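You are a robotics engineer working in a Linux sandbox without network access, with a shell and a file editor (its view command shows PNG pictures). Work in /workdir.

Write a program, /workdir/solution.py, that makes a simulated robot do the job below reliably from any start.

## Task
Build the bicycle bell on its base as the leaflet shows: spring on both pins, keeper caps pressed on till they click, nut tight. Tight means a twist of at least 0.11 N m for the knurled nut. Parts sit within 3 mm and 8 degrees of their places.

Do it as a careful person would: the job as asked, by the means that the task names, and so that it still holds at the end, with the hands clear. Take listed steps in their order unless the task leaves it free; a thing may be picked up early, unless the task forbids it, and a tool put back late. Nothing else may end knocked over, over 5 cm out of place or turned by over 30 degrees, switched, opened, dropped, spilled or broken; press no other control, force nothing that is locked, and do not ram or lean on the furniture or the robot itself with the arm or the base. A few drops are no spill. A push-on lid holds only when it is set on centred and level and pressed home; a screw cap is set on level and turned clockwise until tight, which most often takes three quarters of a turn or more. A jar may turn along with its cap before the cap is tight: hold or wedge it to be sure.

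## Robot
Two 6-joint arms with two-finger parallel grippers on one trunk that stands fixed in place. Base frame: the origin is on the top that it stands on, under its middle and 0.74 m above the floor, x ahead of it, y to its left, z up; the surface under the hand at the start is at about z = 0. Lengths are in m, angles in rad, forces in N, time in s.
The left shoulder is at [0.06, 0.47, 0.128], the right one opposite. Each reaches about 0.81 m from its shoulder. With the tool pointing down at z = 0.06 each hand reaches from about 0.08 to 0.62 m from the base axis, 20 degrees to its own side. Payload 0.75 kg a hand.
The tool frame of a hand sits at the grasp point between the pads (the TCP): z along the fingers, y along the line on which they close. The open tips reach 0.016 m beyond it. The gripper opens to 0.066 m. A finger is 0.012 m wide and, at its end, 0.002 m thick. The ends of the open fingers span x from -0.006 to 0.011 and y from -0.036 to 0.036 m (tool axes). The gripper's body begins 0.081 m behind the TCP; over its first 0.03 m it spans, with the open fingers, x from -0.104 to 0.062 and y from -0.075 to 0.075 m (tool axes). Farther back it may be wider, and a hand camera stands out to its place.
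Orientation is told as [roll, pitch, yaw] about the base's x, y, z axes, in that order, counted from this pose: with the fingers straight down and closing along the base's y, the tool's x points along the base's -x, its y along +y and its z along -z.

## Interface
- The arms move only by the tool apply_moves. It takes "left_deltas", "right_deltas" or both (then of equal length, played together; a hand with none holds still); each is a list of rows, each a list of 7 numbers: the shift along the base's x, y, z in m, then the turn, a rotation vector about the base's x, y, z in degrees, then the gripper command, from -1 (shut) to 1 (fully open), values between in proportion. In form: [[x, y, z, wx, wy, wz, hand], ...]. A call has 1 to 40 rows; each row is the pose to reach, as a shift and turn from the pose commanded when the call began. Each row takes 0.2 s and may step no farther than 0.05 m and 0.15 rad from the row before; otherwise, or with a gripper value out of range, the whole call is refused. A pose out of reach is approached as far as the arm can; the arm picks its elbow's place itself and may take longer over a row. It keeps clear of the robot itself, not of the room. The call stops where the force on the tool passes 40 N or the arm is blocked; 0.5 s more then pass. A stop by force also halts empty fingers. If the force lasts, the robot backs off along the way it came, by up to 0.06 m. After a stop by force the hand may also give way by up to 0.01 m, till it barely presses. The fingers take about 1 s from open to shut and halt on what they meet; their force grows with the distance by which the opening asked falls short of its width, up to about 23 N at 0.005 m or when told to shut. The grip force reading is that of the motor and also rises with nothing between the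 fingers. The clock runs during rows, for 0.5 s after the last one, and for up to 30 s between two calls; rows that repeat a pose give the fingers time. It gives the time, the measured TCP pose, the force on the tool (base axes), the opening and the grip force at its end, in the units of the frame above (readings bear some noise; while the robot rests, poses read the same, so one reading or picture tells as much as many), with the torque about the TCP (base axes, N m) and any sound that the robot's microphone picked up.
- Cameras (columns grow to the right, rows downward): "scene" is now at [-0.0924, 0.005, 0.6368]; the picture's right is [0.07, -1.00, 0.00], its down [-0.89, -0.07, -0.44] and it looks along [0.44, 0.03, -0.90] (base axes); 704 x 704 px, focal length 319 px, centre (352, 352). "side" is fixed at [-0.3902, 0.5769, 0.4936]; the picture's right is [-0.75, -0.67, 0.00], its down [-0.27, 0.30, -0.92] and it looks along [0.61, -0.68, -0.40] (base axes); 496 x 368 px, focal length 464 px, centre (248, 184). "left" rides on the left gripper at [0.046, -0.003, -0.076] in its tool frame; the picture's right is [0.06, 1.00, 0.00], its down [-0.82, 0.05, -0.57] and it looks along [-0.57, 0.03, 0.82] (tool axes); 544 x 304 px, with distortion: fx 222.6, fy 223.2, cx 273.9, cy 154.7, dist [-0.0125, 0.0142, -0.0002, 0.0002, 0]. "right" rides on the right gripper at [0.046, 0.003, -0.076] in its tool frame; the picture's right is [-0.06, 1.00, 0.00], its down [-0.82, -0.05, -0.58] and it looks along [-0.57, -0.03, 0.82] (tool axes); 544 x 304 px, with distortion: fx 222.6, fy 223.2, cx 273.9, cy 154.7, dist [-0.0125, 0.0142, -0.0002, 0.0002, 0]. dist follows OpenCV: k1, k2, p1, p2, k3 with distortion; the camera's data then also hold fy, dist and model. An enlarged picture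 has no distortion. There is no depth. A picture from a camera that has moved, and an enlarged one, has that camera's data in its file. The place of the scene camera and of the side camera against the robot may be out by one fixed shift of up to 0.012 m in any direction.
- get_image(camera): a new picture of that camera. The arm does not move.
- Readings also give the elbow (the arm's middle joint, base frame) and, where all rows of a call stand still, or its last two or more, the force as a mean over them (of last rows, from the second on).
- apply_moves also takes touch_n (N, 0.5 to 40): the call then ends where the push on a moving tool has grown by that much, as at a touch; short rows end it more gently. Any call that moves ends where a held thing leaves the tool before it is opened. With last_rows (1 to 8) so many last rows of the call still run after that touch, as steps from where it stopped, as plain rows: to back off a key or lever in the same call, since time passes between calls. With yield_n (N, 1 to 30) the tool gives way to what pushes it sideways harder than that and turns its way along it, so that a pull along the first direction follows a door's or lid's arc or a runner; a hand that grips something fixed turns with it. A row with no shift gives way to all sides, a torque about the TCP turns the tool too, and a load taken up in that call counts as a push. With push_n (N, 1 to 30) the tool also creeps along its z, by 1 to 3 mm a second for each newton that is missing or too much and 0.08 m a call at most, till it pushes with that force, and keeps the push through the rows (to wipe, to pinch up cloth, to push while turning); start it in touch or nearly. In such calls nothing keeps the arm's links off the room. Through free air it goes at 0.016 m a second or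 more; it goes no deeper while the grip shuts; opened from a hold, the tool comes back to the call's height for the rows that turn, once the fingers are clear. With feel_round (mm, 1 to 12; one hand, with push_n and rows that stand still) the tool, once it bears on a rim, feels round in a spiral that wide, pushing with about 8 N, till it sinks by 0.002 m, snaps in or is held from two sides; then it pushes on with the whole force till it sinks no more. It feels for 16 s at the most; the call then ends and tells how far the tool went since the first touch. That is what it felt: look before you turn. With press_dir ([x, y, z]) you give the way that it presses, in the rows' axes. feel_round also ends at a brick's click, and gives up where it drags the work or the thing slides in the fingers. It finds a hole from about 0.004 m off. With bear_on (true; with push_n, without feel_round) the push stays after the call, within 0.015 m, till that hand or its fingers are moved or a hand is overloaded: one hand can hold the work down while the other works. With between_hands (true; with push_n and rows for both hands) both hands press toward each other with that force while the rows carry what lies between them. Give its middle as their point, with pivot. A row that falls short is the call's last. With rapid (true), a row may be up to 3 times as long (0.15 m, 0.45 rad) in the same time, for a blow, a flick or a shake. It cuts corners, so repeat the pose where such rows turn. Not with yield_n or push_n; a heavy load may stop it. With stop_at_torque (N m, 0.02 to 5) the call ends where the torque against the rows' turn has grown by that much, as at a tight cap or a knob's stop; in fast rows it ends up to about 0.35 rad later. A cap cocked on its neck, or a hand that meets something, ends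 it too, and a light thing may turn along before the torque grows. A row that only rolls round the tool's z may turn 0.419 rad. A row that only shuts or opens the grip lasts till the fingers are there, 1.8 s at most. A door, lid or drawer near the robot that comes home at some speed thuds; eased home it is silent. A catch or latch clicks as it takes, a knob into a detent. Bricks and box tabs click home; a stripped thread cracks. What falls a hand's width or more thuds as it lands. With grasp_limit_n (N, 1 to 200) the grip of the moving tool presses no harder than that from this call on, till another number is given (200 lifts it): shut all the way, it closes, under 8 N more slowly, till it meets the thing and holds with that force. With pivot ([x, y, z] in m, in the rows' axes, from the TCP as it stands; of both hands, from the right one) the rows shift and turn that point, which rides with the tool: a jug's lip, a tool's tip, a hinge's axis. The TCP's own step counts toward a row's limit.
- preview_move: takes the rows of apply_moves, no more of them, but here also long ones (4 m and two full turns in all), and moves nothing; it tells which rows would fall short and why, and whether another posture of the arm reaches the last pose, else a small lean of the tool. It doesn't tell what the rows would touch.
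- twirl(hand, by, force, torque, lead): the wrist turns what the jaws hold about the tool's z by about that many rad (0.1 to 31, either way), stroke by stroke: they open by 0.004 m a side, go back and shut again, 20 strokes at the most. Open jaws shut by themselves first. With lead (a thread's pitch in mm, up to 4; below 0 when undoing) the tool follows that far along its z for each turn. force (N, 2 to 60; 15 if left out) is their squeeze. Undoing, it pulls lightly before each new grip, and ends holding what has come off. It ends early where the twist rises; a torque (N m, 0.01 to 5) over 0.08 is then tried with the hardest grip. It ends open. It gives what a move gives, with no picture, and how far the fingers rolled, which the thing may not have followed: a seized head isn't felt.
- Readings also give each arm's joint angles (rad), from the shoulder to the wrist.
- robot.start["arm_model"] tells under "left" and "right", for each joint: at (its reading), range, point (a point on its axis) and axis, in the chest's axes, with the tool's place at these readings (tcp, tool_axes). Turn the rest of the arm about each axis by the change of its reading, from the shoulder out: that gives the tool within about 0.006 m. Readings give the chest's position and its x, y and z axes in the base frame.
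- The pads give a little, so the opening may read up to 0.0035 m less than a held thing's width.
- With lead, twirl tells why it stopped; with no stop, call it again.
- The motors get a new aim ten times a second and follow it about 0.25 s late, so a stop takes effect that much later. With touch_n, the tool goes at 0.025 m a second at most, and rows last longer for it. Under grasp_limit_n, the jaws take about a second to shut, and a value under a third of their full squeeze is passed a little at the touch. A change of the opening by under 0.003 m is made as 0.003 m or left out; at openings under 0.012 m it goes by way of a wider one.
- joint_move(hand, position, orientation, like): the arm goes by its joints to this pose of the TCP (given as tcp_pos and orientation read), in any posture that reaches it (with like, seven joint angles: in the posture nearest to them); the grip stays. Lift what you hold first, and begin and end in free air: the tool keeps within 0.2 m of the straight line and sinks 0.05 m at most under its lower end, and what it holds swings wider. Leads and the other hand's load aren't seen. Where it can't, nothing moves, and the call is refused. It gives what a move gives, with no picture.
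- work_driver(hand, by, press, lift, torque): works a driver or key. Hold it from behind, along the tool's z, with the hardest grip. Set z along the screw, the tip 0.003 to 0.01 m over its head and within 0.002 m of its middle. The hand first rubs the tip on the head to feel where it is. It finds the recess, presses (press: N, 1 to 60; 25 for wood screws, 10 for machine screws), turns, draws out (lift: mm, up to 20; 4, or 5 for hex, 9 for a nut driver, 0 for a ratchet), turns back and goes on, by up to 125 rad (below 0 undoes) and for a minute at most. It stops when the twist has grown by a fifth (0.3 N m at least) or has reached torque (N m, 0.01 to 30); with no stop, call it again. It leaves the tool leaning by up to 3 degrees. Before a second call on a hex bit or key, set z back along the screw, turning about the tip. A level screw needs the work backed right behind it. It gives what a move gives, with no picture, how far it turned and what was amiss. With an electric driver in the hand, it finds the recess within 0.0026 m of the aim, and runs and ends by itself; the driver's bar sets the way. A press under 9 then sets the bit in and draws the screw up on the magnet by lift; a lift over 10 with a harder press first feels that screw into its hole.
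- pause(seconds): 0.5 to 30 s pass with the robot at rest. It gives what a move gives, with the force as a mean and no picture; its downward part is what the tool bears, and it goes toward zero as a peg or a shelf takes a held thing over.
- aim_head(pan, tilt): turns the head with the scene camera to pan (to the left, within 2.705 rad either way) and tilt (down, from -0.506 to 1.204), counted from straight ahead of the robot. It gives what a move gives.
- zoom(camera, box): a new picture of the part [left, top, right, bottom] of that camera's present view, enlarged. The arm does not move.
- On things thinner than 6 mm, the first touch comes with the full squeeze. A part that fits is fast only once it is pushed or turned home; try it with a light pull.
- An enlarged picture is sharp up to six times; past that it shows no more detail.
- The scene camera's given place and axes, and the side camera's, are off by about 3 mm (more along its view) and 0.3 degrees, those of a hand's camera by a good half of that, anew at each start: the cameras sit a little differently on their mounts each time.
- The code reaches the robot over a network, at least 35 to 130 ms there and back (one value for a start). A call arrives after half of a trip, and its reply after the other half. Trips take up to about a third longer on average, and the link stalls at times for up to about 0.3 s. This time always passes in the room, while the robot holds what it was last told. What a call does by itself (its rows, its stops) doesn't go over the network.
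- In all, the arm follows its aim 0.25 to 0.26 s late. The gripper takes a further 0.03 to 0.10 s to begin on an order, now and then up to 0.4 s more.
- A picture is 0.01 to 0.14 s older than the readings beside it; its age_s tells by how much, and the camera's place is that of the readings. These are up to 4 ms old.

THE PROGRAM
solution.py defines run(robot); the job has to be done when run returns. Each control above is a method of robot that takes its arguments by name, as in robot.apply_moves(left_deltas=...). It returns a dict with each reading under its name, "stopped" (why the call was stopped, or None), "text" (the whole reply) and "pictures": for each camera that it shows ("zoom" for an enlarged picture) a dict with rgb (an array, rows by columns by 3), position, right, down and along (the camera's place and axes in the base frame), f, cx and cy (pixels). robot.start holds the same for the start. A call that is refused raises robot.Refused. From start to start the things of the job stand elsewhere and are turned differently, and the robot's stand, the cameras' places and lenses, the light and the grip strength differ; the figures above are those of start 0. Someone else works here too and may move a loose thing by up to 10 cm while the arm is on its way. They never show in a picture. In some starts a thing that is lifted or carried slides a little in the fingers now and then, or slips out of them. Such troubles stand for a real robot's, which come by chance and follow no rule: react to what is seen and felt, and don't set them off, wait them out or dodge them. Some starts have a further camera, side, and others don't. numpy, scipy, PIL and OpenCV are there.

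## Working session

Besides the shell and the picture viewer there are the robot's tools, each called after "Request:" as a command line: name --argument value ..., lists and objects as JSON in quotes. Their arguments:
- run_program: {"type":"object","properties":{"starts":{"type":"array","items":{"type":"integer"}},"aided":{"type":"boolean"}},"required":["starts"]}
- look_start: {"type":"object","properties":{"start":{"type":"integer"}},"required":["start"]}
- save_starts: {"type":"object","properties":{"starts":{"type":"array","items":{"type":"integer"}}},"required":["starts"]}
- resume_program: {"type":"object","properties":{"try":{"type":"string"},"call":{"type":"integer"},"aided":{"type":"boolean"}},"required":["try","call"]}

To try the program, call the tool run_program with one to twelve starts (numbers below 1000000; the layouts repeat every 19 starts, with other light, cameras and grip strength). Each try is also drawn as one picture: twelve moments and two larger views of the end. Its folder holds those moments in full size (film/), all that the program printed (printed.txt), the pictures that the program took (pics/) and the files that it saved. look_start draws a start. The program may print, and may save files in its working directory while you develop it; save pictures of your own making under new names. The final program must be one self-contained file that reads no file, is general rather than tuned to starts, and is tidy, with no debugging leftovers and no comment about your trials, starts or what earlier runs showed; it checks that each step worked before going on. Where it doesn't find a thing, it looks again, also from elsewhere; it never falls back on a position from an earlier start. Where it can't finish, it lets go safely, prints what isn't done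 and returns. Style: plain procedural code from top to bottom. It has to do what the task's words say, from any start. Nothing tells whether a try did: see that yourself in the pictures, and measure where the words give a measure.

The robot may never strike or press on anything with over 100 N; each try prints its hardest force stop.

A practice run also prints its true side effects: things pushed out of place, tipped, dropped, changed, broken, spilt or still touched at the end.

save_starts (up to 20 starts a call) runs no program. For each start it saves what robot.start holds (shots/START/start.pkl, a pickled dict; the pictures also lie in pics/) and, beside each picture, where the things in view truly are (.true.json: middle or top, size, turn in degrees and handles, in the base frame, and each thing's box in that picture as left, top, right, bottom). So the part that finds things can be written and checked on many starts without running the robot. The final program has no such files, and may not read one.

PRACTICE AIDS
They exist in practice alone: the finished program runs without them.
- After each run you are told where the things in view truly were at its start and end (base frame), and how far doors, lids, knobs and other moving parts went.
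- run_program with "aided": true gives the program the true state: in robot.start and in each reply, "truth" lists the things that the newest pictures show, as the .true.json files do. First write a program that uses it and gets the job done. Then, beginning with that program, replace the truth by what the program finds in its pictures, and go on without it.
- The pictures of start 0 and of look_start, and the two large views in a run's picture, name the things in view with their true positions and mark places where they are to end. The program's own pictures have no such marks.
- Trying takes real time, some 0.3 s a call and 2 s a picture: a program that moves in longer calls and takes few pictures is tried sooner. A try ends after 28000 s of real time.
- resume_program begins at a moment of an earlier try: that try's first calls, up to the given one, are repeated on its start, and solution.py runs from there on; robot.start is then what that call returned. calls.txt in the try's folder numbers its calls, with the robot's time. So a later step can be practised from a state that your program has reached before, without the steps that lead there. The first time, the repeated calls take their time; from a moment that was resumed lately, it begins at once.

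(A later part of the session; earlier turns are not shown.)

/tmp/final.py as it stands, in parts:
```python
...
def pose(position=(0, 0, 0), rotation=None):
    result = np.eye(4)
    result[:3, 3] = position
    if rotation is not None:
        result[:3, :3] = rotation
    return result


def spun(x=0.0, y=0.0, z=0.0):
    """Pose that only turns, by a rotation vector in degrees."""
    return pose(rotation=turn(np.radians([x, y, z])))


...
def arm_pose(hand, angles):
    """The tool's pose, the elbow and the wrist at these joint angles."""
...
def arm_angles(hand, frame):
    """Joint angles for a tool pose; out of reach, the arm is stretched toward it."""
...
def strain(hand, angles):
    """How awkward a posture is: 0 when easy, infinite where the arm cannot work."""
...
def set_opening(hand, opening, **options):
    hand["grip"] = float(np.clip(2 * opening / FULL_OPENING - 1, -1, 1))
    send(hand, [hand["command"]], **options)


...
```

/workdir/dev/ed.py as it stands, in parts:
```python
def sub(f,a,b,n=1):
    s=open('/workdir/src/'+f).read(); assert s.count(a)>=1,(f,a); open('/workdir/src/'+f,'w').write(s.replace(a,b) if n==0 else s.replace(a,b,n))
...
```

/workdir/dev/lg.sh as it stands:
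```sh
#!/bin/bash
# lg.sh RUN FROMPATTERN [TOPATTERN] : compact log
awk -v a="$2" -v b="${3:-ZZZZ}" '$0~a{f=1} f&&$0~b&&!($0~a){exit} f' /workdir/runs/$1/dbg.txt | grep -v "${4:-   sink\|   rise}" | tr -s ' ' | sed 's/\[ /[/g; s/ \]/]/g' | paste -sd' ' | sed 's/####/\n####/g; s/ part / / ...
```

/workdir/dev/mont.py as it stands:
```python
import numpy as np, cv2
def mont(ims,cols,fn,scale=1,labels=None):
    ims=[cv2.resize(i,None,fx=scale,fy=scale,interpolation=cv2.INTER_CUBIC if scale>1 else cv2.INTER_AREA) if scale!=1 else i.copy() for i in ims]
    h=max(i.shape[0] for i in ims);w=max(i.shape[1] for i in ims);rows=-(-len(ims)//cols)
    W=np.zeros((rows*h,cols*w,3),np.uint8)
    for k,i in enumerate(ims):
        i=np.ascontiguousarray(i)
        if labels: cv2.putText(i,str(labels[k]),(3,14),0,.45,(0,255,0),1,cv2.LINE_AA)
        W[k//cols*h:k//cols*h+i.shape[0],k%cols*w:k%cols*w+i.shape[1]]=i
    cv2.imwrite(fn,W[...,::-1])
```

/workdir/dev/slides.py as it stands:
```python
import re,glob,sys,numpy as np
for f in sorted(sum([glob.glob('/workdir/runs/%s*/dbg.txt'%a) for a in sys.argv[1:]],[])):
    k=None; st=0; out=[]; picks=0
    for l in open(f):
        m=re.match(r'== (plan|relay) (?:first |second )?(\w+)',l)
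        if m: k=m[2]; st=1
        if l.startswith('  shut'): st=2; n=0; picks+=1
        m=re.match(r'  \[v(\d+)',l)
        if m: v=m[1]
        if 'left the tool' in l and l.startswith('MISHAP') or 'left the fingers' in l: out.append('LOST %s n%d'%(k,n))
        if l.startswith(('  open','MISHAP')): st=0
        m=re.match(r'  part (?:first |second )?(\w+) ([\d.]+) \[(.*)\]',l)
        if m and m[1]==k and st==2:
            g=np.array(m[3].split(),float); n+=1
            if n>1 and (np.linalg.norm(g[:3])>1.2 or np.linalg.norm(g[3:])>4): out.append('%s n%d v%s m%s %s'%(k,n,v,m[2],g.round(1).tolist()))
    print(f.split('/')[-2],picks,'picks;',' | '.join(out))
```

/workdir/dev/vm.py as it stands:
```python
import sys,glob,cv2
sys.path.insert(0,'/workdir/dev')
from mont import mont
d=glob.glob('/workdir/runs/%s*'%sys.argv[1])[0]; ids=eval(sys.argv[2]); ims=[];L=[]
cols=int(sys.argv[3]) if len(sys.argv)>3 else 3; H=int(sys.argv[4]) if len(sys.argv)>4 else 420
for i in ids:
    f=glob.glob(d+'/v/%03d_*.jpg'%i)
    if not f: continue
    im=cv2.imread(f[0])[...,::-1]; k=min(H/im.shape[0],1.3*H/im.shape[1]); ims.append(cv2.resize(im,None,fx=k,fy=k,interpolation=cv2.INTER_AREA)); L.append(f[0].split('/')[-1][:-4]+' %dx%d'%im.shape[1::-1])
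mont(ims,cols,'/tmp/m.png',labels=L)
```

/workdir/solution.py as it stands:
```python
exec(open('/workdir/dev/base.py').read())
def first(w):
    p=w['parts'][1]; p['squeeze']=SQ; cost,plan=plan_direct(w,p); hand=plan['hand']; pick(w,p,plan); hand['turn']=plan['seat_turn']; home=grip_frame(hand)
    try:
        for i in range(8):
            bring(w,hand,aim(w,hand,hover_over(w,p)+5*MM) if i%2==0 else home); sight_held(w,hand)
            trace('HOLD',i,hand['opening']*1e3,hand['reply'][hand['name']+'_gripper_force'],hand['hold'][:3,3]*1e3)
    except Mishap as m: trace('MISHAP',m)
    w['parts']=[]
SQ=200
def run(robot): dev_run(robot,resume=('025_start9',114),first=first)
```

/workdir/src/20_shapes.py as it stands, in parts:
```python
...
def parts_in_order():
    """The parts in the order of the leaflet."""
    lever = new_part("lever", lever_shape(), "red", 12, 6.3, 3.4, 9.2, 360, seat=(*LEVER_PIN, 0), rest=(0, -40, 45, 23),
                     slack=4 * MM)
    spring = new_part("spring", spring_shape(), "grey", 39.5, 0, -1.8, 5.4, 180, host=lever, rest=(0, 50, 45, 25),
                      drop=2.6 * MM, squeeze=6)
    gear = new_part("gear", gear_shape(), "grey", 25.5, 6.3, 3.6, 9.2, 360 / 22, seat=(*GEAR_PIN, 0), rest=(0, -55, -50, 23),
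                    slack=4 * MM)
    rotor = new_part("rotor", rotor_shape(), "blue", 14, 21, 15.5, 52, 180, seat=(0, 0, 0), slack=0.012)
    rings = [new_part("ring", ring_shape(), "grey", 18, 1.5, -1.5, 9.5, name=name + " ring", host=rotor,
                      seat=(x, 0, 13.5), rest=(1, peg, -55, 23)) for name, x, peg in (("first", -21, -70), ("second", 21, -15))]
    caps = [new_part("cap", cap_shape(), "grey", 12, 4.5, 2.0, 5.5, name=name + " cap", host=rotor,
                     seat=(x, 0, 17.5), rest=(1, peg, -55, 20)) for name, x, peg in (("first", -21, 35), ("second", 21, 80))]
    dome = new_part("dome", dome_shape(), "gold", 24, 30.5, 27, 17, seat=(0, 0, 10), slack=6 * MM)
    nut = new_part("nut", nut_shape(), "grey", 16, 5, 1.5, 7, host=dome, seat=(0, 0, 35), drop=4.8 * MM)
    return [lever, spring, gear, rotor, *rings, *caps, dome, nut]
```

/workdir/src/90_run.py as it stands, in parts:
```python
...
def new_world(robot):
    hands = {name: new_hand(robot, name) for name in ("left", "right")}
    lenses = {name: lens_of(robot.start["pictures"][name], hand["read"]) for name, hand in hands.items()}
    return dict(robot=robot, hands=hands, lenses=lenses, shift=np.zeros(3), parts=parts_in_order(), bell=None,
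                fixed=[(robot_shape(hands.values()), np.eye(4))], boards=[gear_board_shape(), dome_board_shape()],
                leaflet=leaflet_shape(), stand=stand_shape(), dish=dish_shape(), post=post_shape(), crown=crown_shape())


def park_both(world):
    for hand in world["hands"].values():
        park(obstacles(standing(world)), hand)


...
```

```bash
cd /workdir; python dev/vm.py runs/026_start9 "[1,2,3]" 2 400; cat runs/026_start9/calls.txt | tail -30 | cut -c1-250; bash dev/lg.sh runs/025_start9 "checkpoint 114" "MISHAP" | cut -c1-200 | head -60
```

```text
114 117.8 s get_image
115 119.4 s apply_moves
116 126.2 s apply_moves
117 133.8 s apply_moves
118 133.9 s zoom
119 135.0 s apply_moves
120 136.0 s apply_moves
121 136.9 s apply_moves
122 137.9 s apply_moves
123 138.9 s apply_moves
124 139.7 s apply_moves
125 139.8 s zoom
126 140.9 s apply_moves
127 141.7 s apply_moves
128 142.4 s apply_moves
129 143.2 s apply_moves
130 143.3 s zoom
131 144.1 s apply_moves
132 144.9 s apply_moves
133 145.9 s apply_moves
134 146.7 s apply_moves
135 148.2 s apply_moves
136 149.4 s apply_moves
137 150.4 s apply_moves
138 151.4 s apply_moves
139 152.4 s apply_moves
140 153.3 s apply_moves
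141 154.3 s apply_moves
142 155.3 s apply_moves
143 163.1 s apply_moves
Traceback (most recent call last):
  File "/workdir/dev/vm.py", line 4, in <module>
    d=glob.glob('/workdir/runs/%s*'%sys.argv[1])[0]; ids=eval(sys.argv[2]); ims=[];L=[]
      ~~~~~~~~~~~~~~~~~~~~~~~~~~~~~~~~~~~~~~~~~~^^^
IndexError: list index out of range
awk: fatal: cannot open file `/workdir/runs/runs/025_start9/dbg.txt' for reading: No such file or directory
```

View /tmp/m.png

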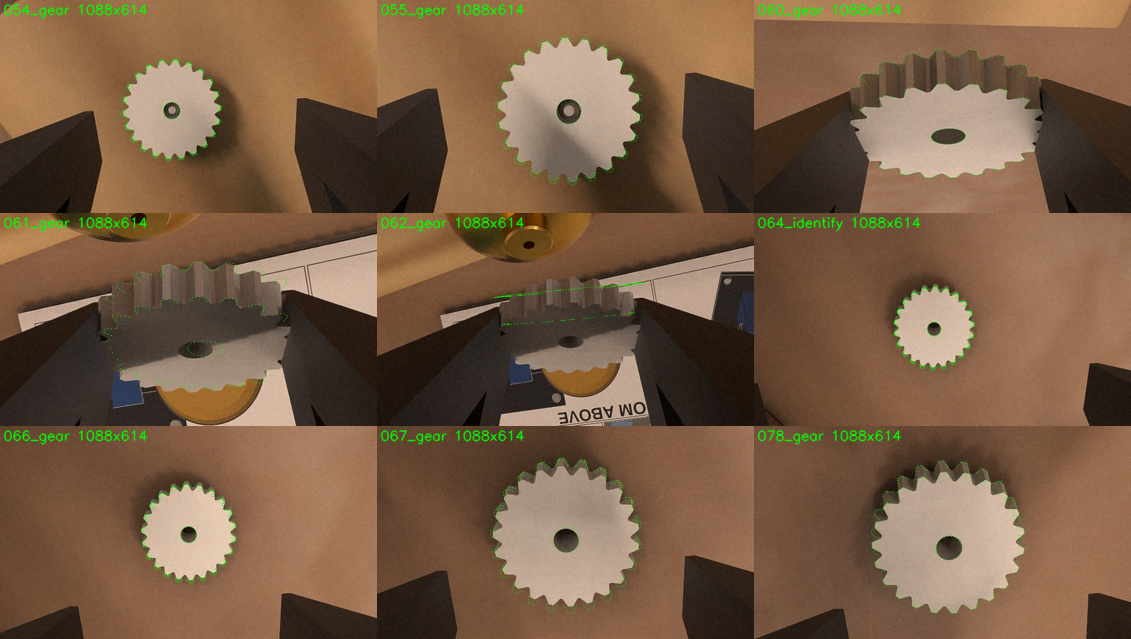

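```bash
cd /workdir; python dev/vm.py 026_start9 "[1,2,3]" 2 400; cat dev/lg.sh; bash dev/lg.sh 025_start9 "checkpoint 114" "MISHAP" | cut -c1-200 | head -60
```

```text
#!/bin/bash
# lg.sh RUN FROMPATTERN [TOPATTERN] : compact log
awk -v a="$2" -v b="${3:-ZZZZ}" '$0~a{f=1} f&&$0~b&&!($0~a){exit} f' /workdir/runs/$1/dbg.txt | grep -v "${4:-   sink\|   rise}" | tr -s ' ' | sed 's/\[ /[/g; s/ \]/]/g' | paste -sd' ' | sed 's/####/\n####/g; s/ part / /g; s/  */ /g; s/\[v\([0-9]*\) [a-z]*\]/v\1/g'

#### checkpoint 114 spring t=122 == plan spring 1.33 right -12.0 travel left 0 0.02 3.0 [32.95 121.53] travel right 0.2 0.2 -0.49 [126.28 22.4] v31 spring 0.65 [-2.72 1.92 4.97 0.31 0.28 -0.57] v32 sp
```

View /tmp/m.png

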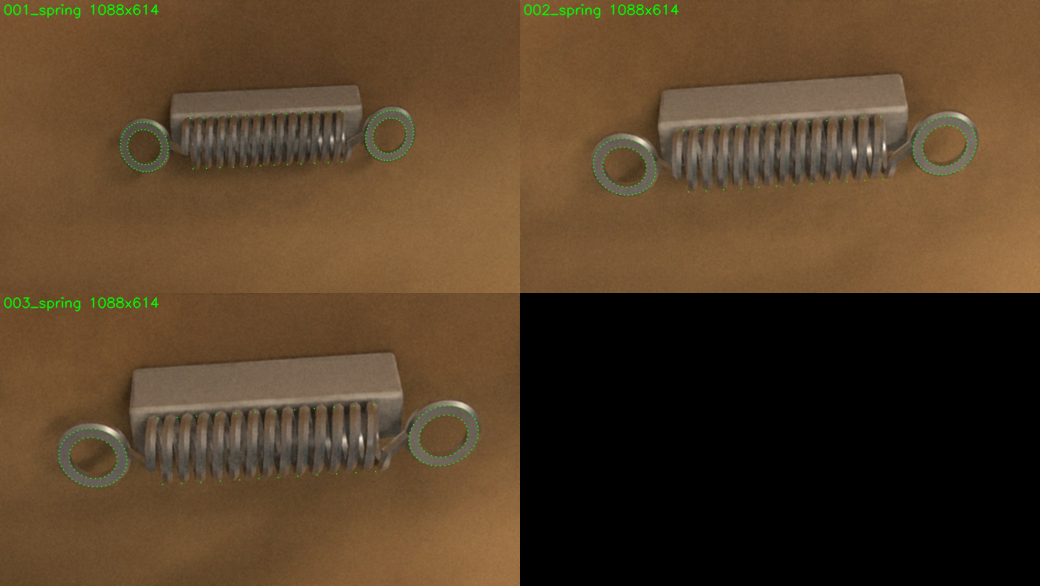

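```bash
cd /workdir; cat dev/ed.py; python - <<'E'
exec(open('dev/ed.py').read())
sub('20_shapes','39.5, 0, -1.8, 5.4','39.5, 0, -3.6, 5.4')
sub('20_shapes','drop=2.6 * MM, squeeze=6','drop=3.3 * MM, squeeze=7')
E
sed -i 's/^SQ=200/SQ=7/' solution.py; python dev/slides.py 025 | cut -c1-200
```

```text
def sub(f,a,b,n=1):
    s=open('/workdir/src/'+f).read(); assert s.count(a)>=1,(f,a); open('/workdir/src/'+f,'w').write(s.replace(a,b) if n==0 else s.replace(a,b,n))
def between(f,a,b,new):
    s=open('/workdir/src/'+f).read(); i=s.index(a); j=s.index(b,i) if b else len(s); open('/workdir/src/'+f,'w').write(s[:i]+new+s[j:])
025_start1 2 picks; LOST spring n2
025_start11 8 picks; ring n7 v127 m0.61 [-0.2, -0.2, -0.4, -3.8, -1.2, 1.9] | ring n8 v130 m0.64 [0.2, -0.2, 0.2, -5.5, -1.4, 1.4]
025_start12 8 picks; spring n7 v48 m0.42 [-1.0, 0.7, 0.8, -1.0, 0.4, -0.2] | rotor n3 v80 m0.69 [0.0, -0.5, -1.1, -0.1, -0.2, -4.0]
025_start4 13 picks; gear n3 v61 m0.17 [1.0, 1.8, 0.1, 3.4, -0.5, 1.1] | gear n4 v62 m0.24 [-4.4, 2.6, -3.0, 11.6, 29.2, 2.0]
025_start5 8 picks; 
025_start7 3 picks; 
025_start8 9 picks; dome n3 v201 m0.54 [-0.1, -0.3, -2.4, 0.2, 0.5, -1.6]
025_start9 2 picks; LOST spring n2Traceback (most recent call last):
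  File "<stdin>", line 2, in <module>
  File "<string>", line 2, in sub
FileNotFoundError: [Errno 2] No such file or directory: '/workdir/src/20_shapes'
```

Request:
resume_program --try "025_start9" --call 114 --aided true

```text
start 9: the program ran to its end; ended at 257 s after 59 calls; force stops 0; side effects: bl spring is still touched; picture: runs/027_start9/film.png
truly, at the start (base frame, m): thumb lever middle [0.264, 0.142, 0.032], turned -120.0 degrees; return spring middle [0.221, 0.054, 0.025], turned -120.0 degrees; step gear middle [0.192, 0.192, 0.027], turned -120.0 degrees; bell rotor middle [0.327, 0.068, 0.008], turned 86.0 degrees; striker ring middle [0.276, -0.223, 0.025], turned -84.0 degrees; striker ring middle [0.281, -0.278, 0.025], turned -84.0 degrees; bell dome middle [0.413, -0.062, 0.018], turned 169.0 degrees; keeper cap middle [0.286, -0.327, 0.024], turned -84.0 degrees; keeper cap middle [0.291, -0.372, 0.024], turned -84.0 degrees; knurled nut middle [0.174, -0.291, 0.007], turned -175.0 degrees; dome board middle [0.338, -0.287, 0.013], turned -84.0 degrees; gear board middle [0.208, 0.12, 0.016], turned -120.0 degrees; leaflet middle [0.603, -0.092, 0.133], turned -96.0 degrees
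truly, at the end (base frame, m): thumb lever middle [0.26, -0.03, 0.087], turned -87.0 degrees; return spring middle [0.265, -0.467, 0.215], turned -89.0 degrees; step gear middle [0.192, 0.192, 0.027], turned -120.0 degrees; bell rotor middle [0.327, 0.068, 0.008], turned 86.0 degrees; striker ring middle [0.276, -0.223, 0.025], turned -84.0 degrees; striker ring middle [0.281, -0.278, 0.025], turned -84.0 degrees; bell dome middle [0.413, -0.062, 0.018], turned 169.0 degrees; keeper cap middle [0.286, -0.327, 0.024], turned -84.0 degrees; keeper cap middle [0.291, -0.372, 0.024], turned -84.0 degrees; knurled nut middle [0.174, -0.291, 0.007], turned -175.0 degrees; dome board middle [0.338, -0.287, 0.013], turned -84.0 degrees; gear board middle [0.207, 0.12, 0.016], turned -120.0 degrees
The bell is built.
time 111
```

```bash
cd /workdir; grep -v "   sink\|   rise\|\[v" runs/027_start9/dbg.txt | cut -c1-220 | head -70
```

```text
  travel left 0 0.02 3.0 [ 32.95 121.53]
  travel right 0.2 0.2 -0.55 [126.36  22.4 ]
  part spring 0.67 [-2.34  1.85  5.    0.37  0.21 -0.54]
  part spring 0.65 [-0.02 -0.01 -0.48  0.1  -0.15  0.5 ]
  part spring 0.65 [ 0.07 -0.13  0.02  0.04 -0.46  0.28]
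  shut 39.4
  part spring 0.57 [ 0.71  1.07  0.04  0.03 -0.02  0.27]
  part spring 0.61 [ 0.24  0.08  0.03 -0.03 -0.27 -0.05]
  travel right 0.2 0.2 -3.06 [23.75 15.19]
  part spring 0.59 [ 0.67 -0.51 -0.1   0.45 -0.09 -0.34]
HOLD 0 39.4 7.7 [ 1.62  0.5  -2.51]
  travel right 0.2 0.2 -3.1 [19.32 23.75]
  REPLY None right hand out of reach, approached as far as the arm can: row 12 (row 12: joint 5 at its end (1 is at the shoulder); short by 0.014 m and 0.0 rad)
  part spring 0.58 [-0.18 -0.08 -0.2   0.35  0.23 -0.2 ]
HOLD 1 39.4 7.6 [ 1.51  0.58 -2.26]
  travel right 0 0.02 3.0 [119.33  15.49]
  part spring 0.61 [-0.47  0.18 -0.08 -0.23 -0.09  0.14]
HOLD 2 39.4 7.9 [ 1.06  0.44 -2.09]
  travel right 0.2 0.2 -3.18 [14.47 23.75]
  part spring 0.61 [-0.6  -0.25  0.58  0.41 -0.21  0.4 ]
HOLD 3 39.4 8.0 [ 1.32 -0.09 -2.73]
  travel right 0.2 0.2 -0.75 [24.67 15.34]
  part spring 0.6 [-0.31 -0.19 -0.36  0.26 -0.01 -0.29]
HOLD 4 39.4 7.3 [ 1.12  0.12 -2.31]
  travel right 0.2 0.2 -3.12 [12.03 23.75]
  part spring 0.62 [-0.08  0.03  0.16 -0.22 -0.33  0.11]
HOLD 5 39.4 7.5 [ 1.17  0.1  -2.48]
  travel right 0.2 0.2 -0.47 [25.7  15.34]
  part spring 0.6 [ 0.32 -0.19 -0.44  0.08 -0.33 -0.16]
HOLD 6 39.4 7.6 [ 1.6   0.24 -2.11]
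  travel right 0.2 0.2 -3.11 [12.65 23.75]
  part spring 0.61 [ 0.48 -0.31  0.4   0.13 -0.21  0.21]
HOLD 7 39.4 7.7 [ 0.96  0.22 -2.39]
  travel right 0.1 0.04 4.02 [ 44.02 124.43]
```

```bash
cd /workdir; cat dev/plan.py; cat dev/rv.py; cat dev/vm.py; grep -n "MISHAP\|identify" runs/025_start9/dbg.txt | cut -c1-150 | head -30; grep -n "MISHAP\|  identify" runs/025_start1/dbg.txt | cut -c1-150 | head -40
```

```text
exec(open('/workdir/dev/base.py').read())
from fake import Fake
def offline(n):
    r=Fake(n); H={k:new_hand(r,k) for k in('left','right')}; D=pickle.load(open(f'/workdir/dev/w{n}.pkl','rb')); st=pickle.load(open(f'/workdir/shots/{n}/start.pkl','rb'))
    w=dict(robot=r,hands=H,lenses={k:lens_of(st['pictures'][k],new_hand(type('R',(),dict(start=st)),k)['read']) for k in H},fixed=[(robot_shape(H.values()),np.eye(4))],parts=parts_in_order(),stand=stand_shape(),post=post_shape(),bell=D['S'])
    w['fixed']+=[(w['stand'],D['S']),(gear_board_shape(),D['B'][0]),(dome_board_shape(),D['B'][1])]+([(leaflet_shape(),D['L'])] if D['L'] is not None else [])
    T={t['name'].split()[-1]:t for t in r.truth}
    for p,F in zip(w['parts'],D['P']):
        t=T.get(p['kind'])
        if F is None or (p['kind']=='nut' and t['tilt']==0): F=pose([*(t['centre'][:2]+D['B'][0][:2,3]-[u for u in r.truth if u['name']=='gear board'][0]['centre'][:2]),t['foot_top_z'][0]])@spun(z=t['yaw'])
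        if not p['rest']: F[2,3]+=t['centre'][2]-carry(F,p['middle'])[2]
        p['frame']=F
    return w
def desc(p,pl):
    G=pl['grip']; return '%s%s%.0f%s'%(p['kind'][:2],pl['hand']['name'][0].upper(),np.degrees(math.atan2(G[2,0],-G[2,2])),('r%.0f'%np.degrees(math.asin(G[2,1])) if abs(G[2,1])>.01 else '')+('s' if pl['back'][2]<.999 else ''))
if __name__=='__main__':
  for n in eval(sys.argv[1]):
    w=offline(n); t0=time.time(); s='%d:'%n
    for p in w['parts']:
        on=len(sys.argv)<3 or p['kind'] in sys.argv[2]
        for k in range(4 if on else 0):
            c,pl=plan_direct(w,p)
            if pl: s+=' %s(%.1f)'%(desc(p,pl),c); break
            c,pl=plan_relay(w,p)
            if not pl: s+=' %s-FAIL'%p['kind']; break
            B=obstacles(standing(w,p)); F0=F=plan_place(B,free_spots(w,B,p),pl['hand'],p,pl['grip'])[1]
            s+=' [%s(%.1f)>%s]'%(desc(p,pl),c,np.round(F[:3,3]*100).astype(int))
            z=F[:3,2]; z2=UP if z[2]>.7 else unit(z*[1,1,0]); F=pose(F[:3,3],turn(unit(np.cross(z,z2))*math.acos(min(1,z@z2)))@F[:3,:3]); F[2,3]+=carry(F0,p['corners'])[:,2].min()-carry(F,p['corners'])[:,2].min(); p['frame']=F; p['rest']=None
        p['frame']=seat_of(w,p); p['built']=True
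        if on and p['kind']=='cap':
            pl=plan_press(w,p); s+=' P%s'%(pl[0]['name'][0]+'%.0f'%(180-lean_of(pl[1])) if pl else '-FAIL')
        if on and p['name'] in('lever','second cap'):
            pl=plan_turning(w,p['host'] or p); s+=' T%s'%(desc(p,pl)[2:] if pl else '-FAIL')
        if on and p['kind']=='nut':
            h,f=plan_screwing(w,p); s+=' S%s%.1f'%(h['name'][0],reach_cost(h,shifted(f,-HOVER*UP),HOVER))
    print(s,'%.0fs'%(time.time()-t0),flush=True)
exec(open('/workdir/dev/base.py').read())
PARTS={p['kind']:p for p in parts_in_order()}
SH={len(s['points']):s for s in [p['shape'] for p in PARTS.values()]+[stand_shape(),dish_shape(),post_shape()]}
def loadv(run,i,opening=None):
    d=pickle.load(open(glob.glob('/workdir/runs/%s/v/%03d.pkl'%(run,i))[0],'rb')); v=d['view']; F=v['frame']
    view=prepared(dict(v,rgb=cv2.imdecode(d['rgb'],1),position=F[:3,3],right=F[:3,0],down=F[:3,1],along=F[:3,2]))
    covers=[(SH[n],f,s) for n,f,s in d['covers'][1:] if n in SH]
    if opening is not None and d['covers']: covers=[(fingers_shape(opening),)+tuple(d['covers'][0][1:])]+covers
    return view,d['frames'],covers
import sys,glob,cv2
sys.path.insert(0,'/workdir/dev')
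from mont import mont
d=glob.glob('/workdir/runs/%s*'%sys.argv[1])[0]; ids=eval(sys.argv[2]); ims=[];L=[]
cols=int(sys.argv[3]) if len(sys.argv)>3 else 3; H=int(sys.argv[4]) if len(sys.argv)>4 else 420
for i in ids:
    f=glob.glob(d+'/v/%03d_*.jpg'%i)
    if not f: continue
    im=cv2.imread(f[0])[...,::-1]; k=min(H/im.shape[0],1.3*H/im.shape[1]); ims.append(cv2.resize(im,None,fx=k,fy=k,interpolation=cv2.INTER_AREA)); L.append(f[0].split('/')[-1][:-4]+' %dx%d'%im.shape[1::-1])
mont(ims,cols,'/tmp/m.png',labels=L)
14:  [v3 identify]
15:  identify rotor scene [327.04  69.3    4.93] 89.96 0.68
16:  [v4 identify]
17:  identify dome scene [411.86 -60.8   16.74] 0.59 0.52
18:  [v5 identify]
19:  identify dome scene [409.99 -62.39  19.04] 6.88 0.23
20:  [v6 identify]
21:  identify nut scene [-56.01 502.55   8.74] 82.37 0.02
22:  [v7 identify]
23:  identify nut scene [-52.46 426.8    9.1 ] 90.5 0.09
24:  [v8 identify]
25:  identify nut scene [ 172.11 -288.73    7.29] 0.87 0.55
183:MISHAP spring stopped in row 14 (right hand): the held thing left the tool; the commanded pose is now the measured one
216:  [v36 identify]
217:  identify spring scene [236.5   62.24   8.44] 66.71 0.14
218:  [v37 identify]
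219:  identify spring scene [-65.98 464.65   3.2 ] 56.8 0.59
220:  [v38 identify]
221:  identify spring scene [246.95  67.34   7.77] 101.45 0.2
222:  [v39 identify]
223:  identify spring scene [236.16  62.05   8.28] 71.51 0.14
228:  [v41 identify]
229:  identify spring left [-60.34 455.08   2.18] 60.18 0.09
230:  [v42 identify]
231:  identify spring left [-60.45 442.45   5.59] 78.49 0.62
232:  [v43 identify]
233:  identify spring left [-63.92 442.85   3.54] 78.57 0.47
234:MISHAP spring no hand can take it
245:  [v45 identify]
246:  identify spring left [-57.48 427.89  -8.48] 84.19 0.22
17:  identify rotor scene [348.41 166.4   12.44] 45.74 0.4
19:  identify rotor scene [348.39 166.44  12.41] 45.66 0.42
21:  identify rotor scene [348.44 166.42  12.36] 45.76 0.42
23:  identify nut scene [243.83 -13.46   5.12] 2.4 0.51
25:  identify nut scene [243.42 -13.33   5.78] 3.25 0.51
46:  identify dome right [377.4   41.44  15.87] 3.42 0.66
175:MISHAP spring stopped in row 5 (left hand): the held thing left the tool; the commanded pose is now the measured one
193:  identify spring scene [275.37 128.46   9.61] 4.56 0.23
195:  identify spring scene [-56.51 461.16   3.41] 56.76 0.57
197:  identify spring scene [274.9  128.37  10.23] 3.16 0.24
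199:  identify spring scene [274.99 128.43  10.07] 4.25 0.22
205:  identify spring left [-51.43 445.9   -6.34] 65.02 0.07
207:  identify spring left [-62.5  441.57  -0.28] 78.99 0.58
209:  identify spring left [-60.68 441.05   2.73] 79.07 0.59
210:MISHAP spring no hand can take it
222:  identify spring left [-67.94 426.79   4.08] 85.08 0.55
223:MISHAP spring no hand can take it
235:  identify spring left [-70.74 415.83   3.77] 85.26 0.58
236:MISHAP spring no hand can take it
249:  identify spring left [-70.87 414.76  -0.27] 94.14 0.59
250:MISHAP spring no hand can take it
263:  identify spring left [-56.43 415.89  -9.83] 88.44 0.61
264:MISHAP spring no hand can take it
276:  identify spring left [-55.34 416.08   0.3 ] 89.47 0.55
277:MISHAP spring no hand can take it
290:  identify spring left [-56.62 415.22   1.99] 90.73 0.56
291:MISHAP spring no hand can take it
303:  identify spring left [-61.34 416.02   0.1 ] 88.95 0.59
304:MISHAP spring no hand can take it
317:  identify spring left [-62.25 415.76  -3.69] 88.87 0.58
318:MISHAP spring no hand can take it
331:  identify spring left [-55.82 415.9   -0.73] 88.88 0.56
332:MISHAP spring no hand can take it
344:  identify spring left [-62.27 416.12   1.68] 89.02 0.58
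345:MISHAP spring no hand can take it
```

```bash
cd /workdir; grep -n "\[v" runs/025_start1/dbg.txt | sed -n 36,48p | tr '\n' ' '; python - <<'E'
import sys,glob,cv2
sys.path.insert(0,'/workdir/dev')
from mont import mont
ims=[];L=[]
for r,ids in (('025_start9',[36,37,38,42]),('025_start1',[36,37])):
  for i in ids:
    f=glob.glob('/workdir/runs/%s/v/%03d_*.jpg'%(r,i))
    if not f: continue
    im=cv2.imread(f[0])[...,::-1]; k=min(380/im.shape[0],480/im.shape[1]); ims.append(cv2.resize(im,None,fx=k,fy=k,interpolation=cv2.INTER_AREA)); L.append(r[-2:]+f[0].split('/')[-1][:-4])
mont(ims,3,'/tmp/m.png',labels=L)
E
grep -h "truly, at the end" -r runs/025_start9/*.txt | head -2 | cut -c1-300; ls runs/025_start9
```

```text
171:  [v36 spring] 192:  [v37 identify] 194:  [v38 identify] 196:  [v39 identify] 198:  [v40 identify] 202:  [v41 around] 204:  [v42 identify] 206:  [v43 identify] 208:  [v44 identify] 219:  [v45 around] 221:  [v46 identify] 232:  [v47 around] 234:  [v48 identify] calls.txt
ck_114.pkl
ck_165.pkl
ck_198.pkl
ck_209.pkl
ck_293.pkl
ck_37.pkl
ck_372.pkl
ck_442.pkl
ck_466.pkl
ck_477.pkl
ck_502.pkl
ck_536.pkl
ck_546.pkl
dbg.txt
film
film.png
pics
printed.txt
solution.py
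v
```

View /tmp/m.png

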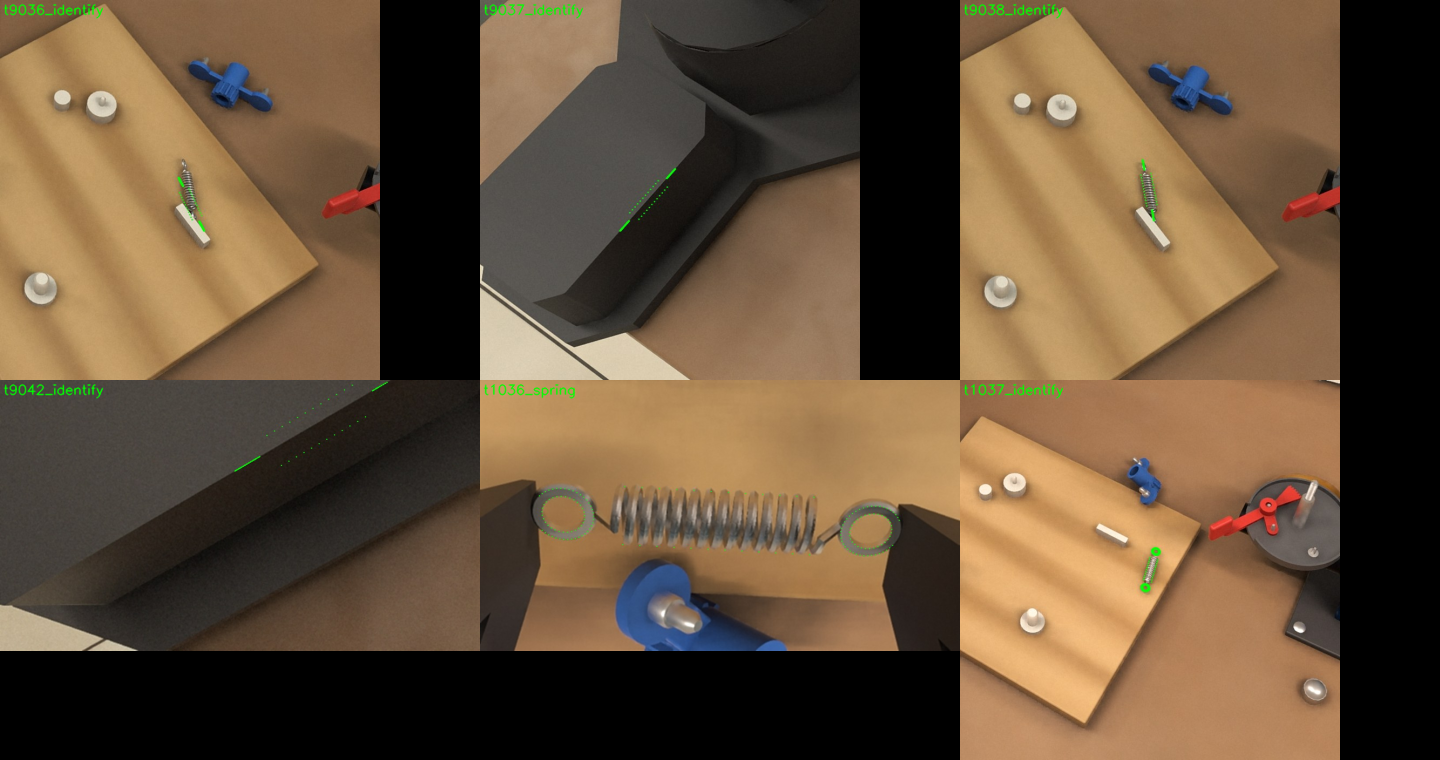

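```bash
cd /workdir; grep -n "robot's body\|MISHAP\|== " runs/025_start8/dbg.txt | cut -c1-260 | tail -32; grep -n "robot's body\|MISHAP\|== " runs/025_start7/dbg.txt | cut -c1-260 | head -20
```

```text
1126:== relay nut 12.17 right -48.0
1140:  REPLY None right hand out of reach, approached as far as the arm can: row 1 (row 1: the arm would meet the robot's body; short by 0.006 m and 0.0 rad)
1141:MISHAP nut the fingers did not get down to it
1147:== relay nut 13.4 right -48.0
1161:  REPLY None right hand out of reach, approached as far as the arm can: row 1 (row 1: the arm would meet the robot's body; short by 0.005 m and 0.0 rad)
1162:MISHAP nut the fingers did not get down to it
1163:  REPLY None right hand out of reach, approached as far as the arm can: row 1 (row 1: the arm would meet the robot's body; short by 0.021 m and 0.052 rad)
1176:== relay nut 14.58 right -48.0
1190:  REPLY None right hand out of reach, approached as far as the arm can: row 1 (row 1: the arm would meet the robot's body; short by 0.007 m and 0.0 rad)
1191:MISHAP nut the fingers did not get down to it
1197:== relay nut 15.79 right -48.0
1211:  REPLY None right hand out of reach, approached as far as the arm can: row 1 (row 1: the arm would meet the robot's body; short by 0.007 m and 0.0 rad)
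1212:MISHAP nut the fingers did not get down to it
1218:== relay nut 16.98 right -48.0
1232:  REPLY None right hand out of reach, approached as far as the arm can: row 1 (row 1: the arm would meet the robot's body; short by 0.007 m and 0.0 rad)
1233:MISHAP nut the fingers did not get down to it
1239:== relay nut 18.18 right -48.0
1253:  REPLY None right hand out of reach, approached as far as the arm can: row 1 (row 1: the arm would meet the robot's body; short by 0.007 m and 0.0 rad)
1254:MISHAP nut the fingers did not get down to it
1259:== relay nut 19.4 right -48.0
1273:  REPLY None right hand out of reach, approached as far as the arm can: row 1 (row 1: the arm would meet the robot's body; short by 0.007 m and 0.0 rad)
1274:MISHAP nut the fingers did not get down to it
1279:== relay nut 20.57 right -48.0
1293:  REPLY None right hand out of reach, approached as far as the arm can: row 1 (row 1: the arm would meet the robot's body; short by 0.007 m and 0.0 rad)
1294:MISHAP nut the fingers did not get down to it
1299:== relay nut 21.78 right -48.0
1313:  REPLY None right hand out of reach, approached as far as the arm can: row 1 (row 1: the arm would meet the robot's body; short by 0.006 m and 0.0 rad)
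1314:MISHAP nut the fingers did not get down to it
1319:== relay nut 22.98 right -48.0
1333:  REPLY None right hand out of reach, approached as far as the arm can: row 1 (row 1: the arm would meet the robot's body; short by 0.005 m and 0.0 rad)
1334:MISHAP nut the fingers did not get down to it
1335:  REPLY None right hand out of reach, approached as far as the arm can: row 1 (row 1: the arm would meet the robot's body; short by 0.021 m and 0.052 rad)
48:== plan lever 0.45 left 0.0
139:== plan spring 3.57 left 36.0
241:== plan gear 0.21 left 0.0
338:== plan rotor 0.66 left 12.0
352:MISHAP rotor it was not at its place
374:MISHAP rotor no hand can take it
387:MISHAP rotor no hand can take it
400:MISHAP rotor no hand can take it
413:MISHAP rotor no hand can take it
426:== relay rotor 4.32 left -30.0
448:  REPLY None left hand out of reach, approached as far as the arm can: row 1 (row 1: the arm would meet the robot's body; short by 0.004 m and 0.0 rad)
449:MISHAP rotor the fingers did not get down to it
450:  REPLY None left hand out of reach, approached as far as the arm can: row 1 (row 1: the arm would meet the robot's body; short by 0.021 m and 0.035 rad)
463:MISHAP rotor no hand can take it
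472:== relay rotor 5.44 left -30.0
497:  REPLY None left hand out of reach, approached as far as the arm can: row 1 (row 1: the arm would meet the robot's body; short by 0.003 m and 0.0 rad)
498:MISHAP rotor the fingers did not get down to it
499:  REPLY None left hand out of reach, approached as far as the arm can: row 1 (row 1: the arm would meet the robot's body; short by 0.022 m and 0.035 rad)
502:  REPLY None left hand out of reach, approached as far as the arm can: row 1 (row 1: the arm would meet the robot's body; short by 0.003 m and 0.0 rad)
504:  REPLY None left hand out of reach, approached as far as the arm can: row 1 (row 1: the arm would meet the robot's body; short by 0.003 m and 0.0 rad)
```

```bash
cd /workdir; python - <<'E'
import sys,glob,cv2
sys.path.insert(0,'/workdir/dev')
from mont import mont
fs=['start0/pics/000_side.png']+sorted(glob.glob('runs/025_start8/pics/*scene*'))[:1]+sorted(glob.glob('runs/025_start8/pics/*zoom*'))[:1]
print(fs)
mont([cv2.resize(cv2.imread(f)[...,::-1],None,fx=k,fy=k) for f,k in zip(fs,(1.3,.8,.8))],3,'/tmp/m.png')
E
```

```text
['start0/pics/000_side.png', 'runs/025_start8/pics/000_scene.json', 'runs/025_start8/pics/006_zoom.json']Traceback (most recent call last):
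  File "<stdin>", line 6, in <module>
TypeError: 'NoneType' object is not subscriptable
```

View /tmp/m.png

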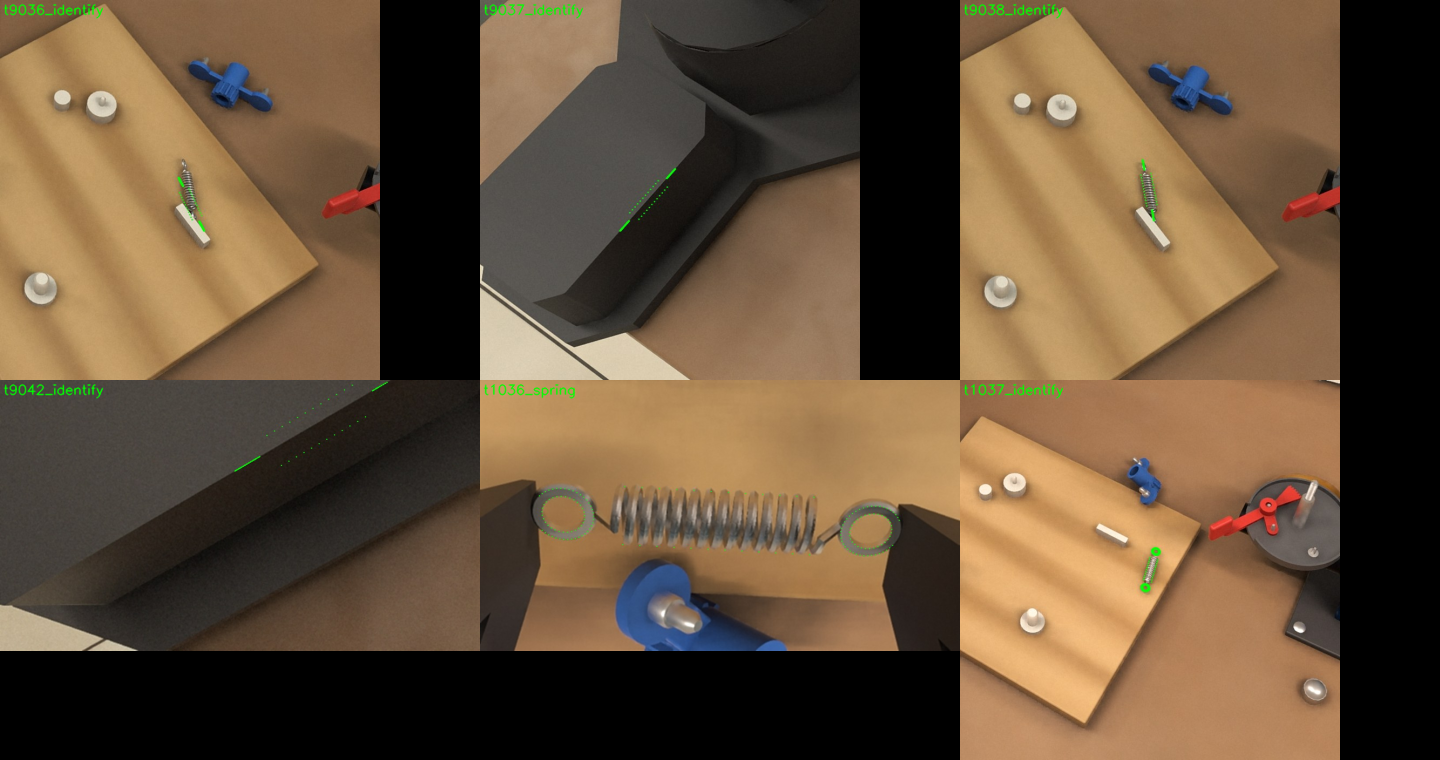

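```bash
cd /workdir; sed -n 1108,1141p runs/025_start8/dbg.txt | cut -c1-170; python - <<'E'
import sys,glob,cv2
sys.path.insert(0,'/workdir/dev')
from mont import mont
z=sorted(glob.glob('runs/025_start8/pics/*zoom*.png')); v=sorted(glob.glob('runs/025_start8/v/*around*.jpg'))
fs=['start0/pics/000_side.png',z[0],v[-1],sorted(glob.glob('runs/025_start8/v/*nut*.jpg'))[-1]]
print(fs)
ims=[cv2.imread(f)[...,::-1] for f in fs]
mont([cv2.resize(i,None,fx=min(480/i.shape[0],700/i.shape[1]),fy=min(480/i.shape[0],700/i.shape[1])) for i in ims],2,'/tmp/m.png')
E
```

```text
  [v213 nut]
  part nut 0.51 [-2.35  0.68 -0.34 -0.19  0.35  0.07]
   sink 17.1 [ 23.79  -5.27 -19.75] [-0.16 -0.01 -0.12]
  REPLY None right hand out of reach, approached as far as the arm can: row 1 (row 1: the arm would meet the robot's body; short by 0.004 m and 0.0 rad)
MISHAP nut the fingers did not get down to it
  REPLY None right hand out of reach, approached as far as the arm can: row 1 (row 1: the arm would meet the robot's body; short by 0.021 m and 0.052 rad)
   rise [0.02 0.31 0.01] [ 0.04 -0.08  0.02] [0.3, -5.1, 3.8]
   rise [ 0.73 -0.02 -0.41] [-0.08 -0.09 -0.01] [-0.4, -4.8, -0.3]
   rise [ 1.72 -1.77 -2.07] [-1.   -0.22 -0.36] [-0.4, -2.7, -4.0]
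   rise [ 1.24 -0.12 -0.7 ] [-1.19 -0.22 -0.51] [0.3, -1.9, -3.5]
   rise [ 0.87 -0.8  -0.15] [-1.51 -0.34 -0.48] [0.1, -0.9, -4.1]
   rise [ 0.07 -0.1   2.65] [-1.52 -0.34 -0.48] [0.1, -1.3, -4.0]
   rise [-0.35  0.18  5.33] [-1.63 -0.31 -0.42] [-0.3, 0.5, -4.0]
   rise [-0.04 -0.3   9.35] [-1.52 -0.34 -0.42] [-0.5, 0.0, -4.0]
   rise [-0.74  0.37 16.53] [-1.64 -0.31 -0.47] [0.0, -0.3, -4.5]
   rise [-0.78  1.21 30.05] [-1.5  -0.3  -0.26] [-1.0, 0.0, -4.3]
   rise [-0.46  0.21 35.15] [-1.51 -0.3  -0.38] [-0.1, 0.2, -3.7]
#### checkpoint 869 nut t=801
== relay nut 12.17 right -48.0
  travel right 0 0.02 3.0 [12.92 31.46]
  [v214 around]
  around 0.51 776 [ 3.35  1.58 -0.86  0.03  0.04  0.08]
  [v215 nut]
  part nut 0.57 [-0.15 -2.91  1.41  0.07 -0.51 -0.04]
   sink 14.0 [ 19.75  -5.58 -16.33] [ 0.29 -0.36 -0.67]
   sink 9.2 [17.95 -1.66 -5.76] [0.85 0.27 0.18]
   sink 6.0 [ 9.27 -1.81 -6.72] [0.51 0.27 0.28]
   sink 5.0 [ 4.52 -1.46 -3.4 ] [-0.01 -0.07 -0.17]
   sink 5.8 [ 1.22 -1.29  0.61] [ 0.04 -0.05 -0.47]
  [v216 nut]
  part nut 0.52 [-2.97  1.13 -0.87 -0.21  0.55  0.16]
   sink 17.4 [ 23.56  -5.02 -21.83] [-0.24 -0.08  0.2 ]
  REPLY None right hand out of reach, approached as far as the arm can: row 1 (row 1: the arm would meet the robot's body; short by 0.006 m and 0.0 rad)
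MISHAP nut the fingers did not get down to it
['start0/pics/000_side.png', 'runs/025_start8/pics/006_zoom.png', 'runs/025_start8/v/241_around.jpg', 'runs/025_start8/v/243_nut.jpg']
```

View /tmp/m.png

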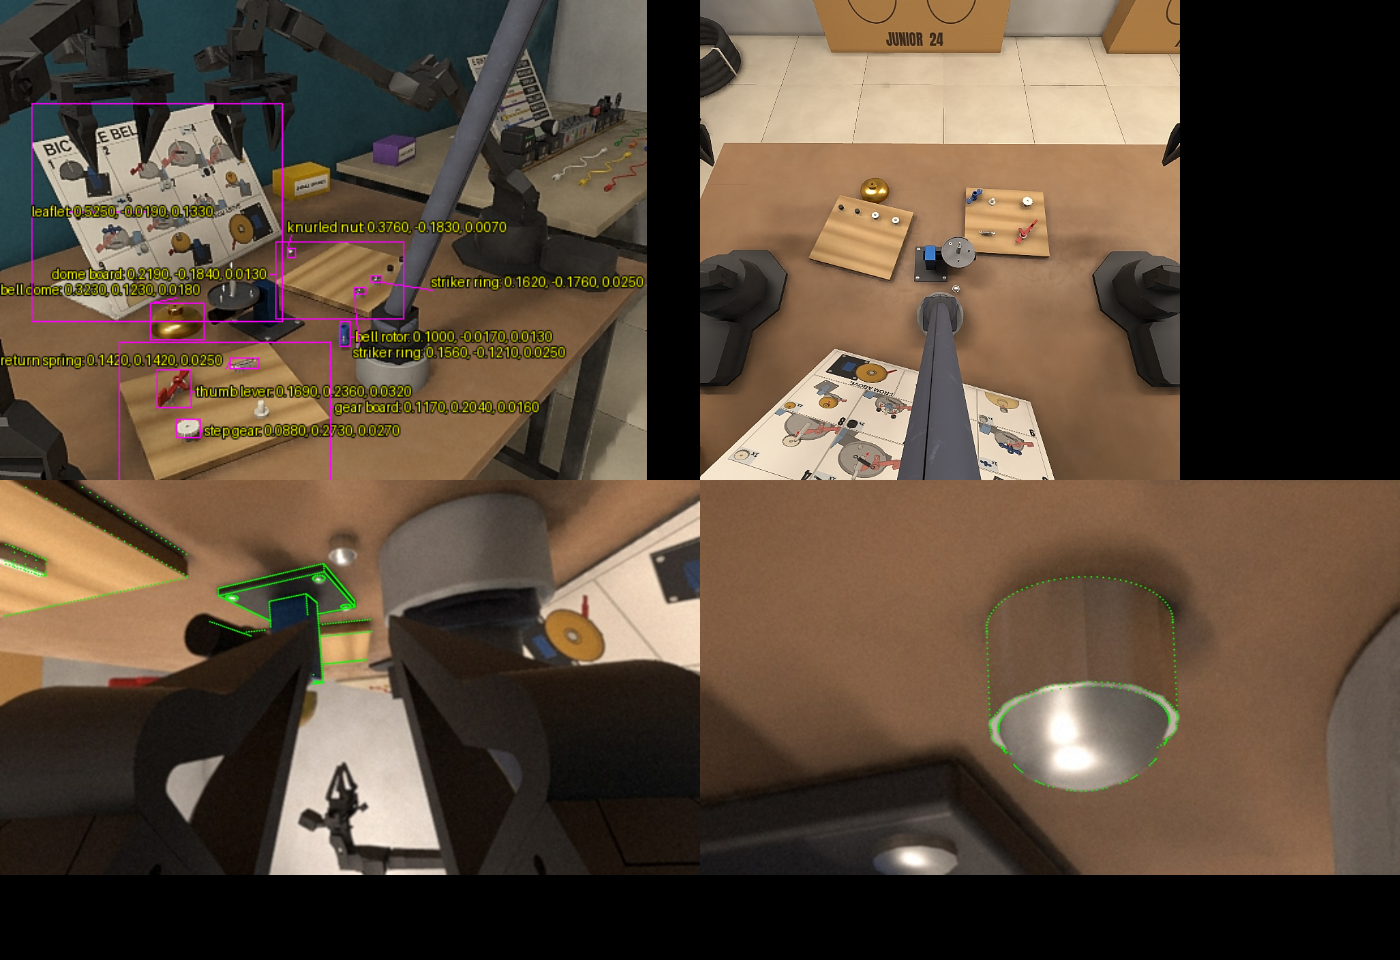

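```bash
cd /workdir; python - <<'E'
exec(open('dev/ed.py').read())
sub('20_shapes.py','39.5, 0, -1.8, 5.4','39.5, 0, -3.6, 5.4')
sub('20_shapes.py','drop=2.6 * MM, squeeze=6','drop=3.3 * MM, squeeze=7')
E
cat > solution.py <<'E'
exec(open('/workdir/dev/base.py').read())
import re
def run(robot):
    w=new_world(robot); park_both(w); rng=np.random.default_rng(1); out=[]; shown=0; t0=time.time()
    for name,op in (('right',.066),('left',.066),('right',.02)):
        hand=w['hands'][name]; set_opening(hand,op); n=0
        while n<260:
            az=np.radians(rng.uniform(-100,100)); out_=np.array([np.cos(az),np.sin(az),0]); z=rng.choice([rng.uniform(0,.03),rng.uniform(0,.25)])
            R=spun(z=rng.uniform(0,360))@spun(y=rng.uniform(0,55))@spun(z=rng.uniform(0,360))@pose(rotation=DOWN)
            P=[pose(out_*r+[0,0,z],R[:3,:3]) for r in np.arange(.21,.029,-.006)]
            A=[arm_angles(hand,p) for p in P]
            if any(strain(hand,a)==math.inf for a in A[::3]): continue
            route=[arm_pose(hand,a)[0] for a in np.linspace(arm_angles(hand,hand['command']),A[0],9)[1:-1]]
            st=np.array([gap(hand['command'],p) for p in route+P]); rows=np.c_[st[:,:3],np.degrees(st[:,3:]),np.full(len(st),hand['grip'])]
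            try: r=robot.preview_move(**{name+'_deltas':rows.tolist()})
            except robot.Refused as e: print('ref',e); n+=1; continue
            if shown<3: print(r['text'][:700],[k for k in r]); shown+=1
            out.append((name,op,route+P,r['text'])); n+=1
    pickle.dump((out,{k:{q:h[q] for q in h if q not in('robot','reply')} for k,h in w['hands'].items()}),open('prev.pkl','wb')); print(time.time()-t0)
E
```

```text
(no output)
```

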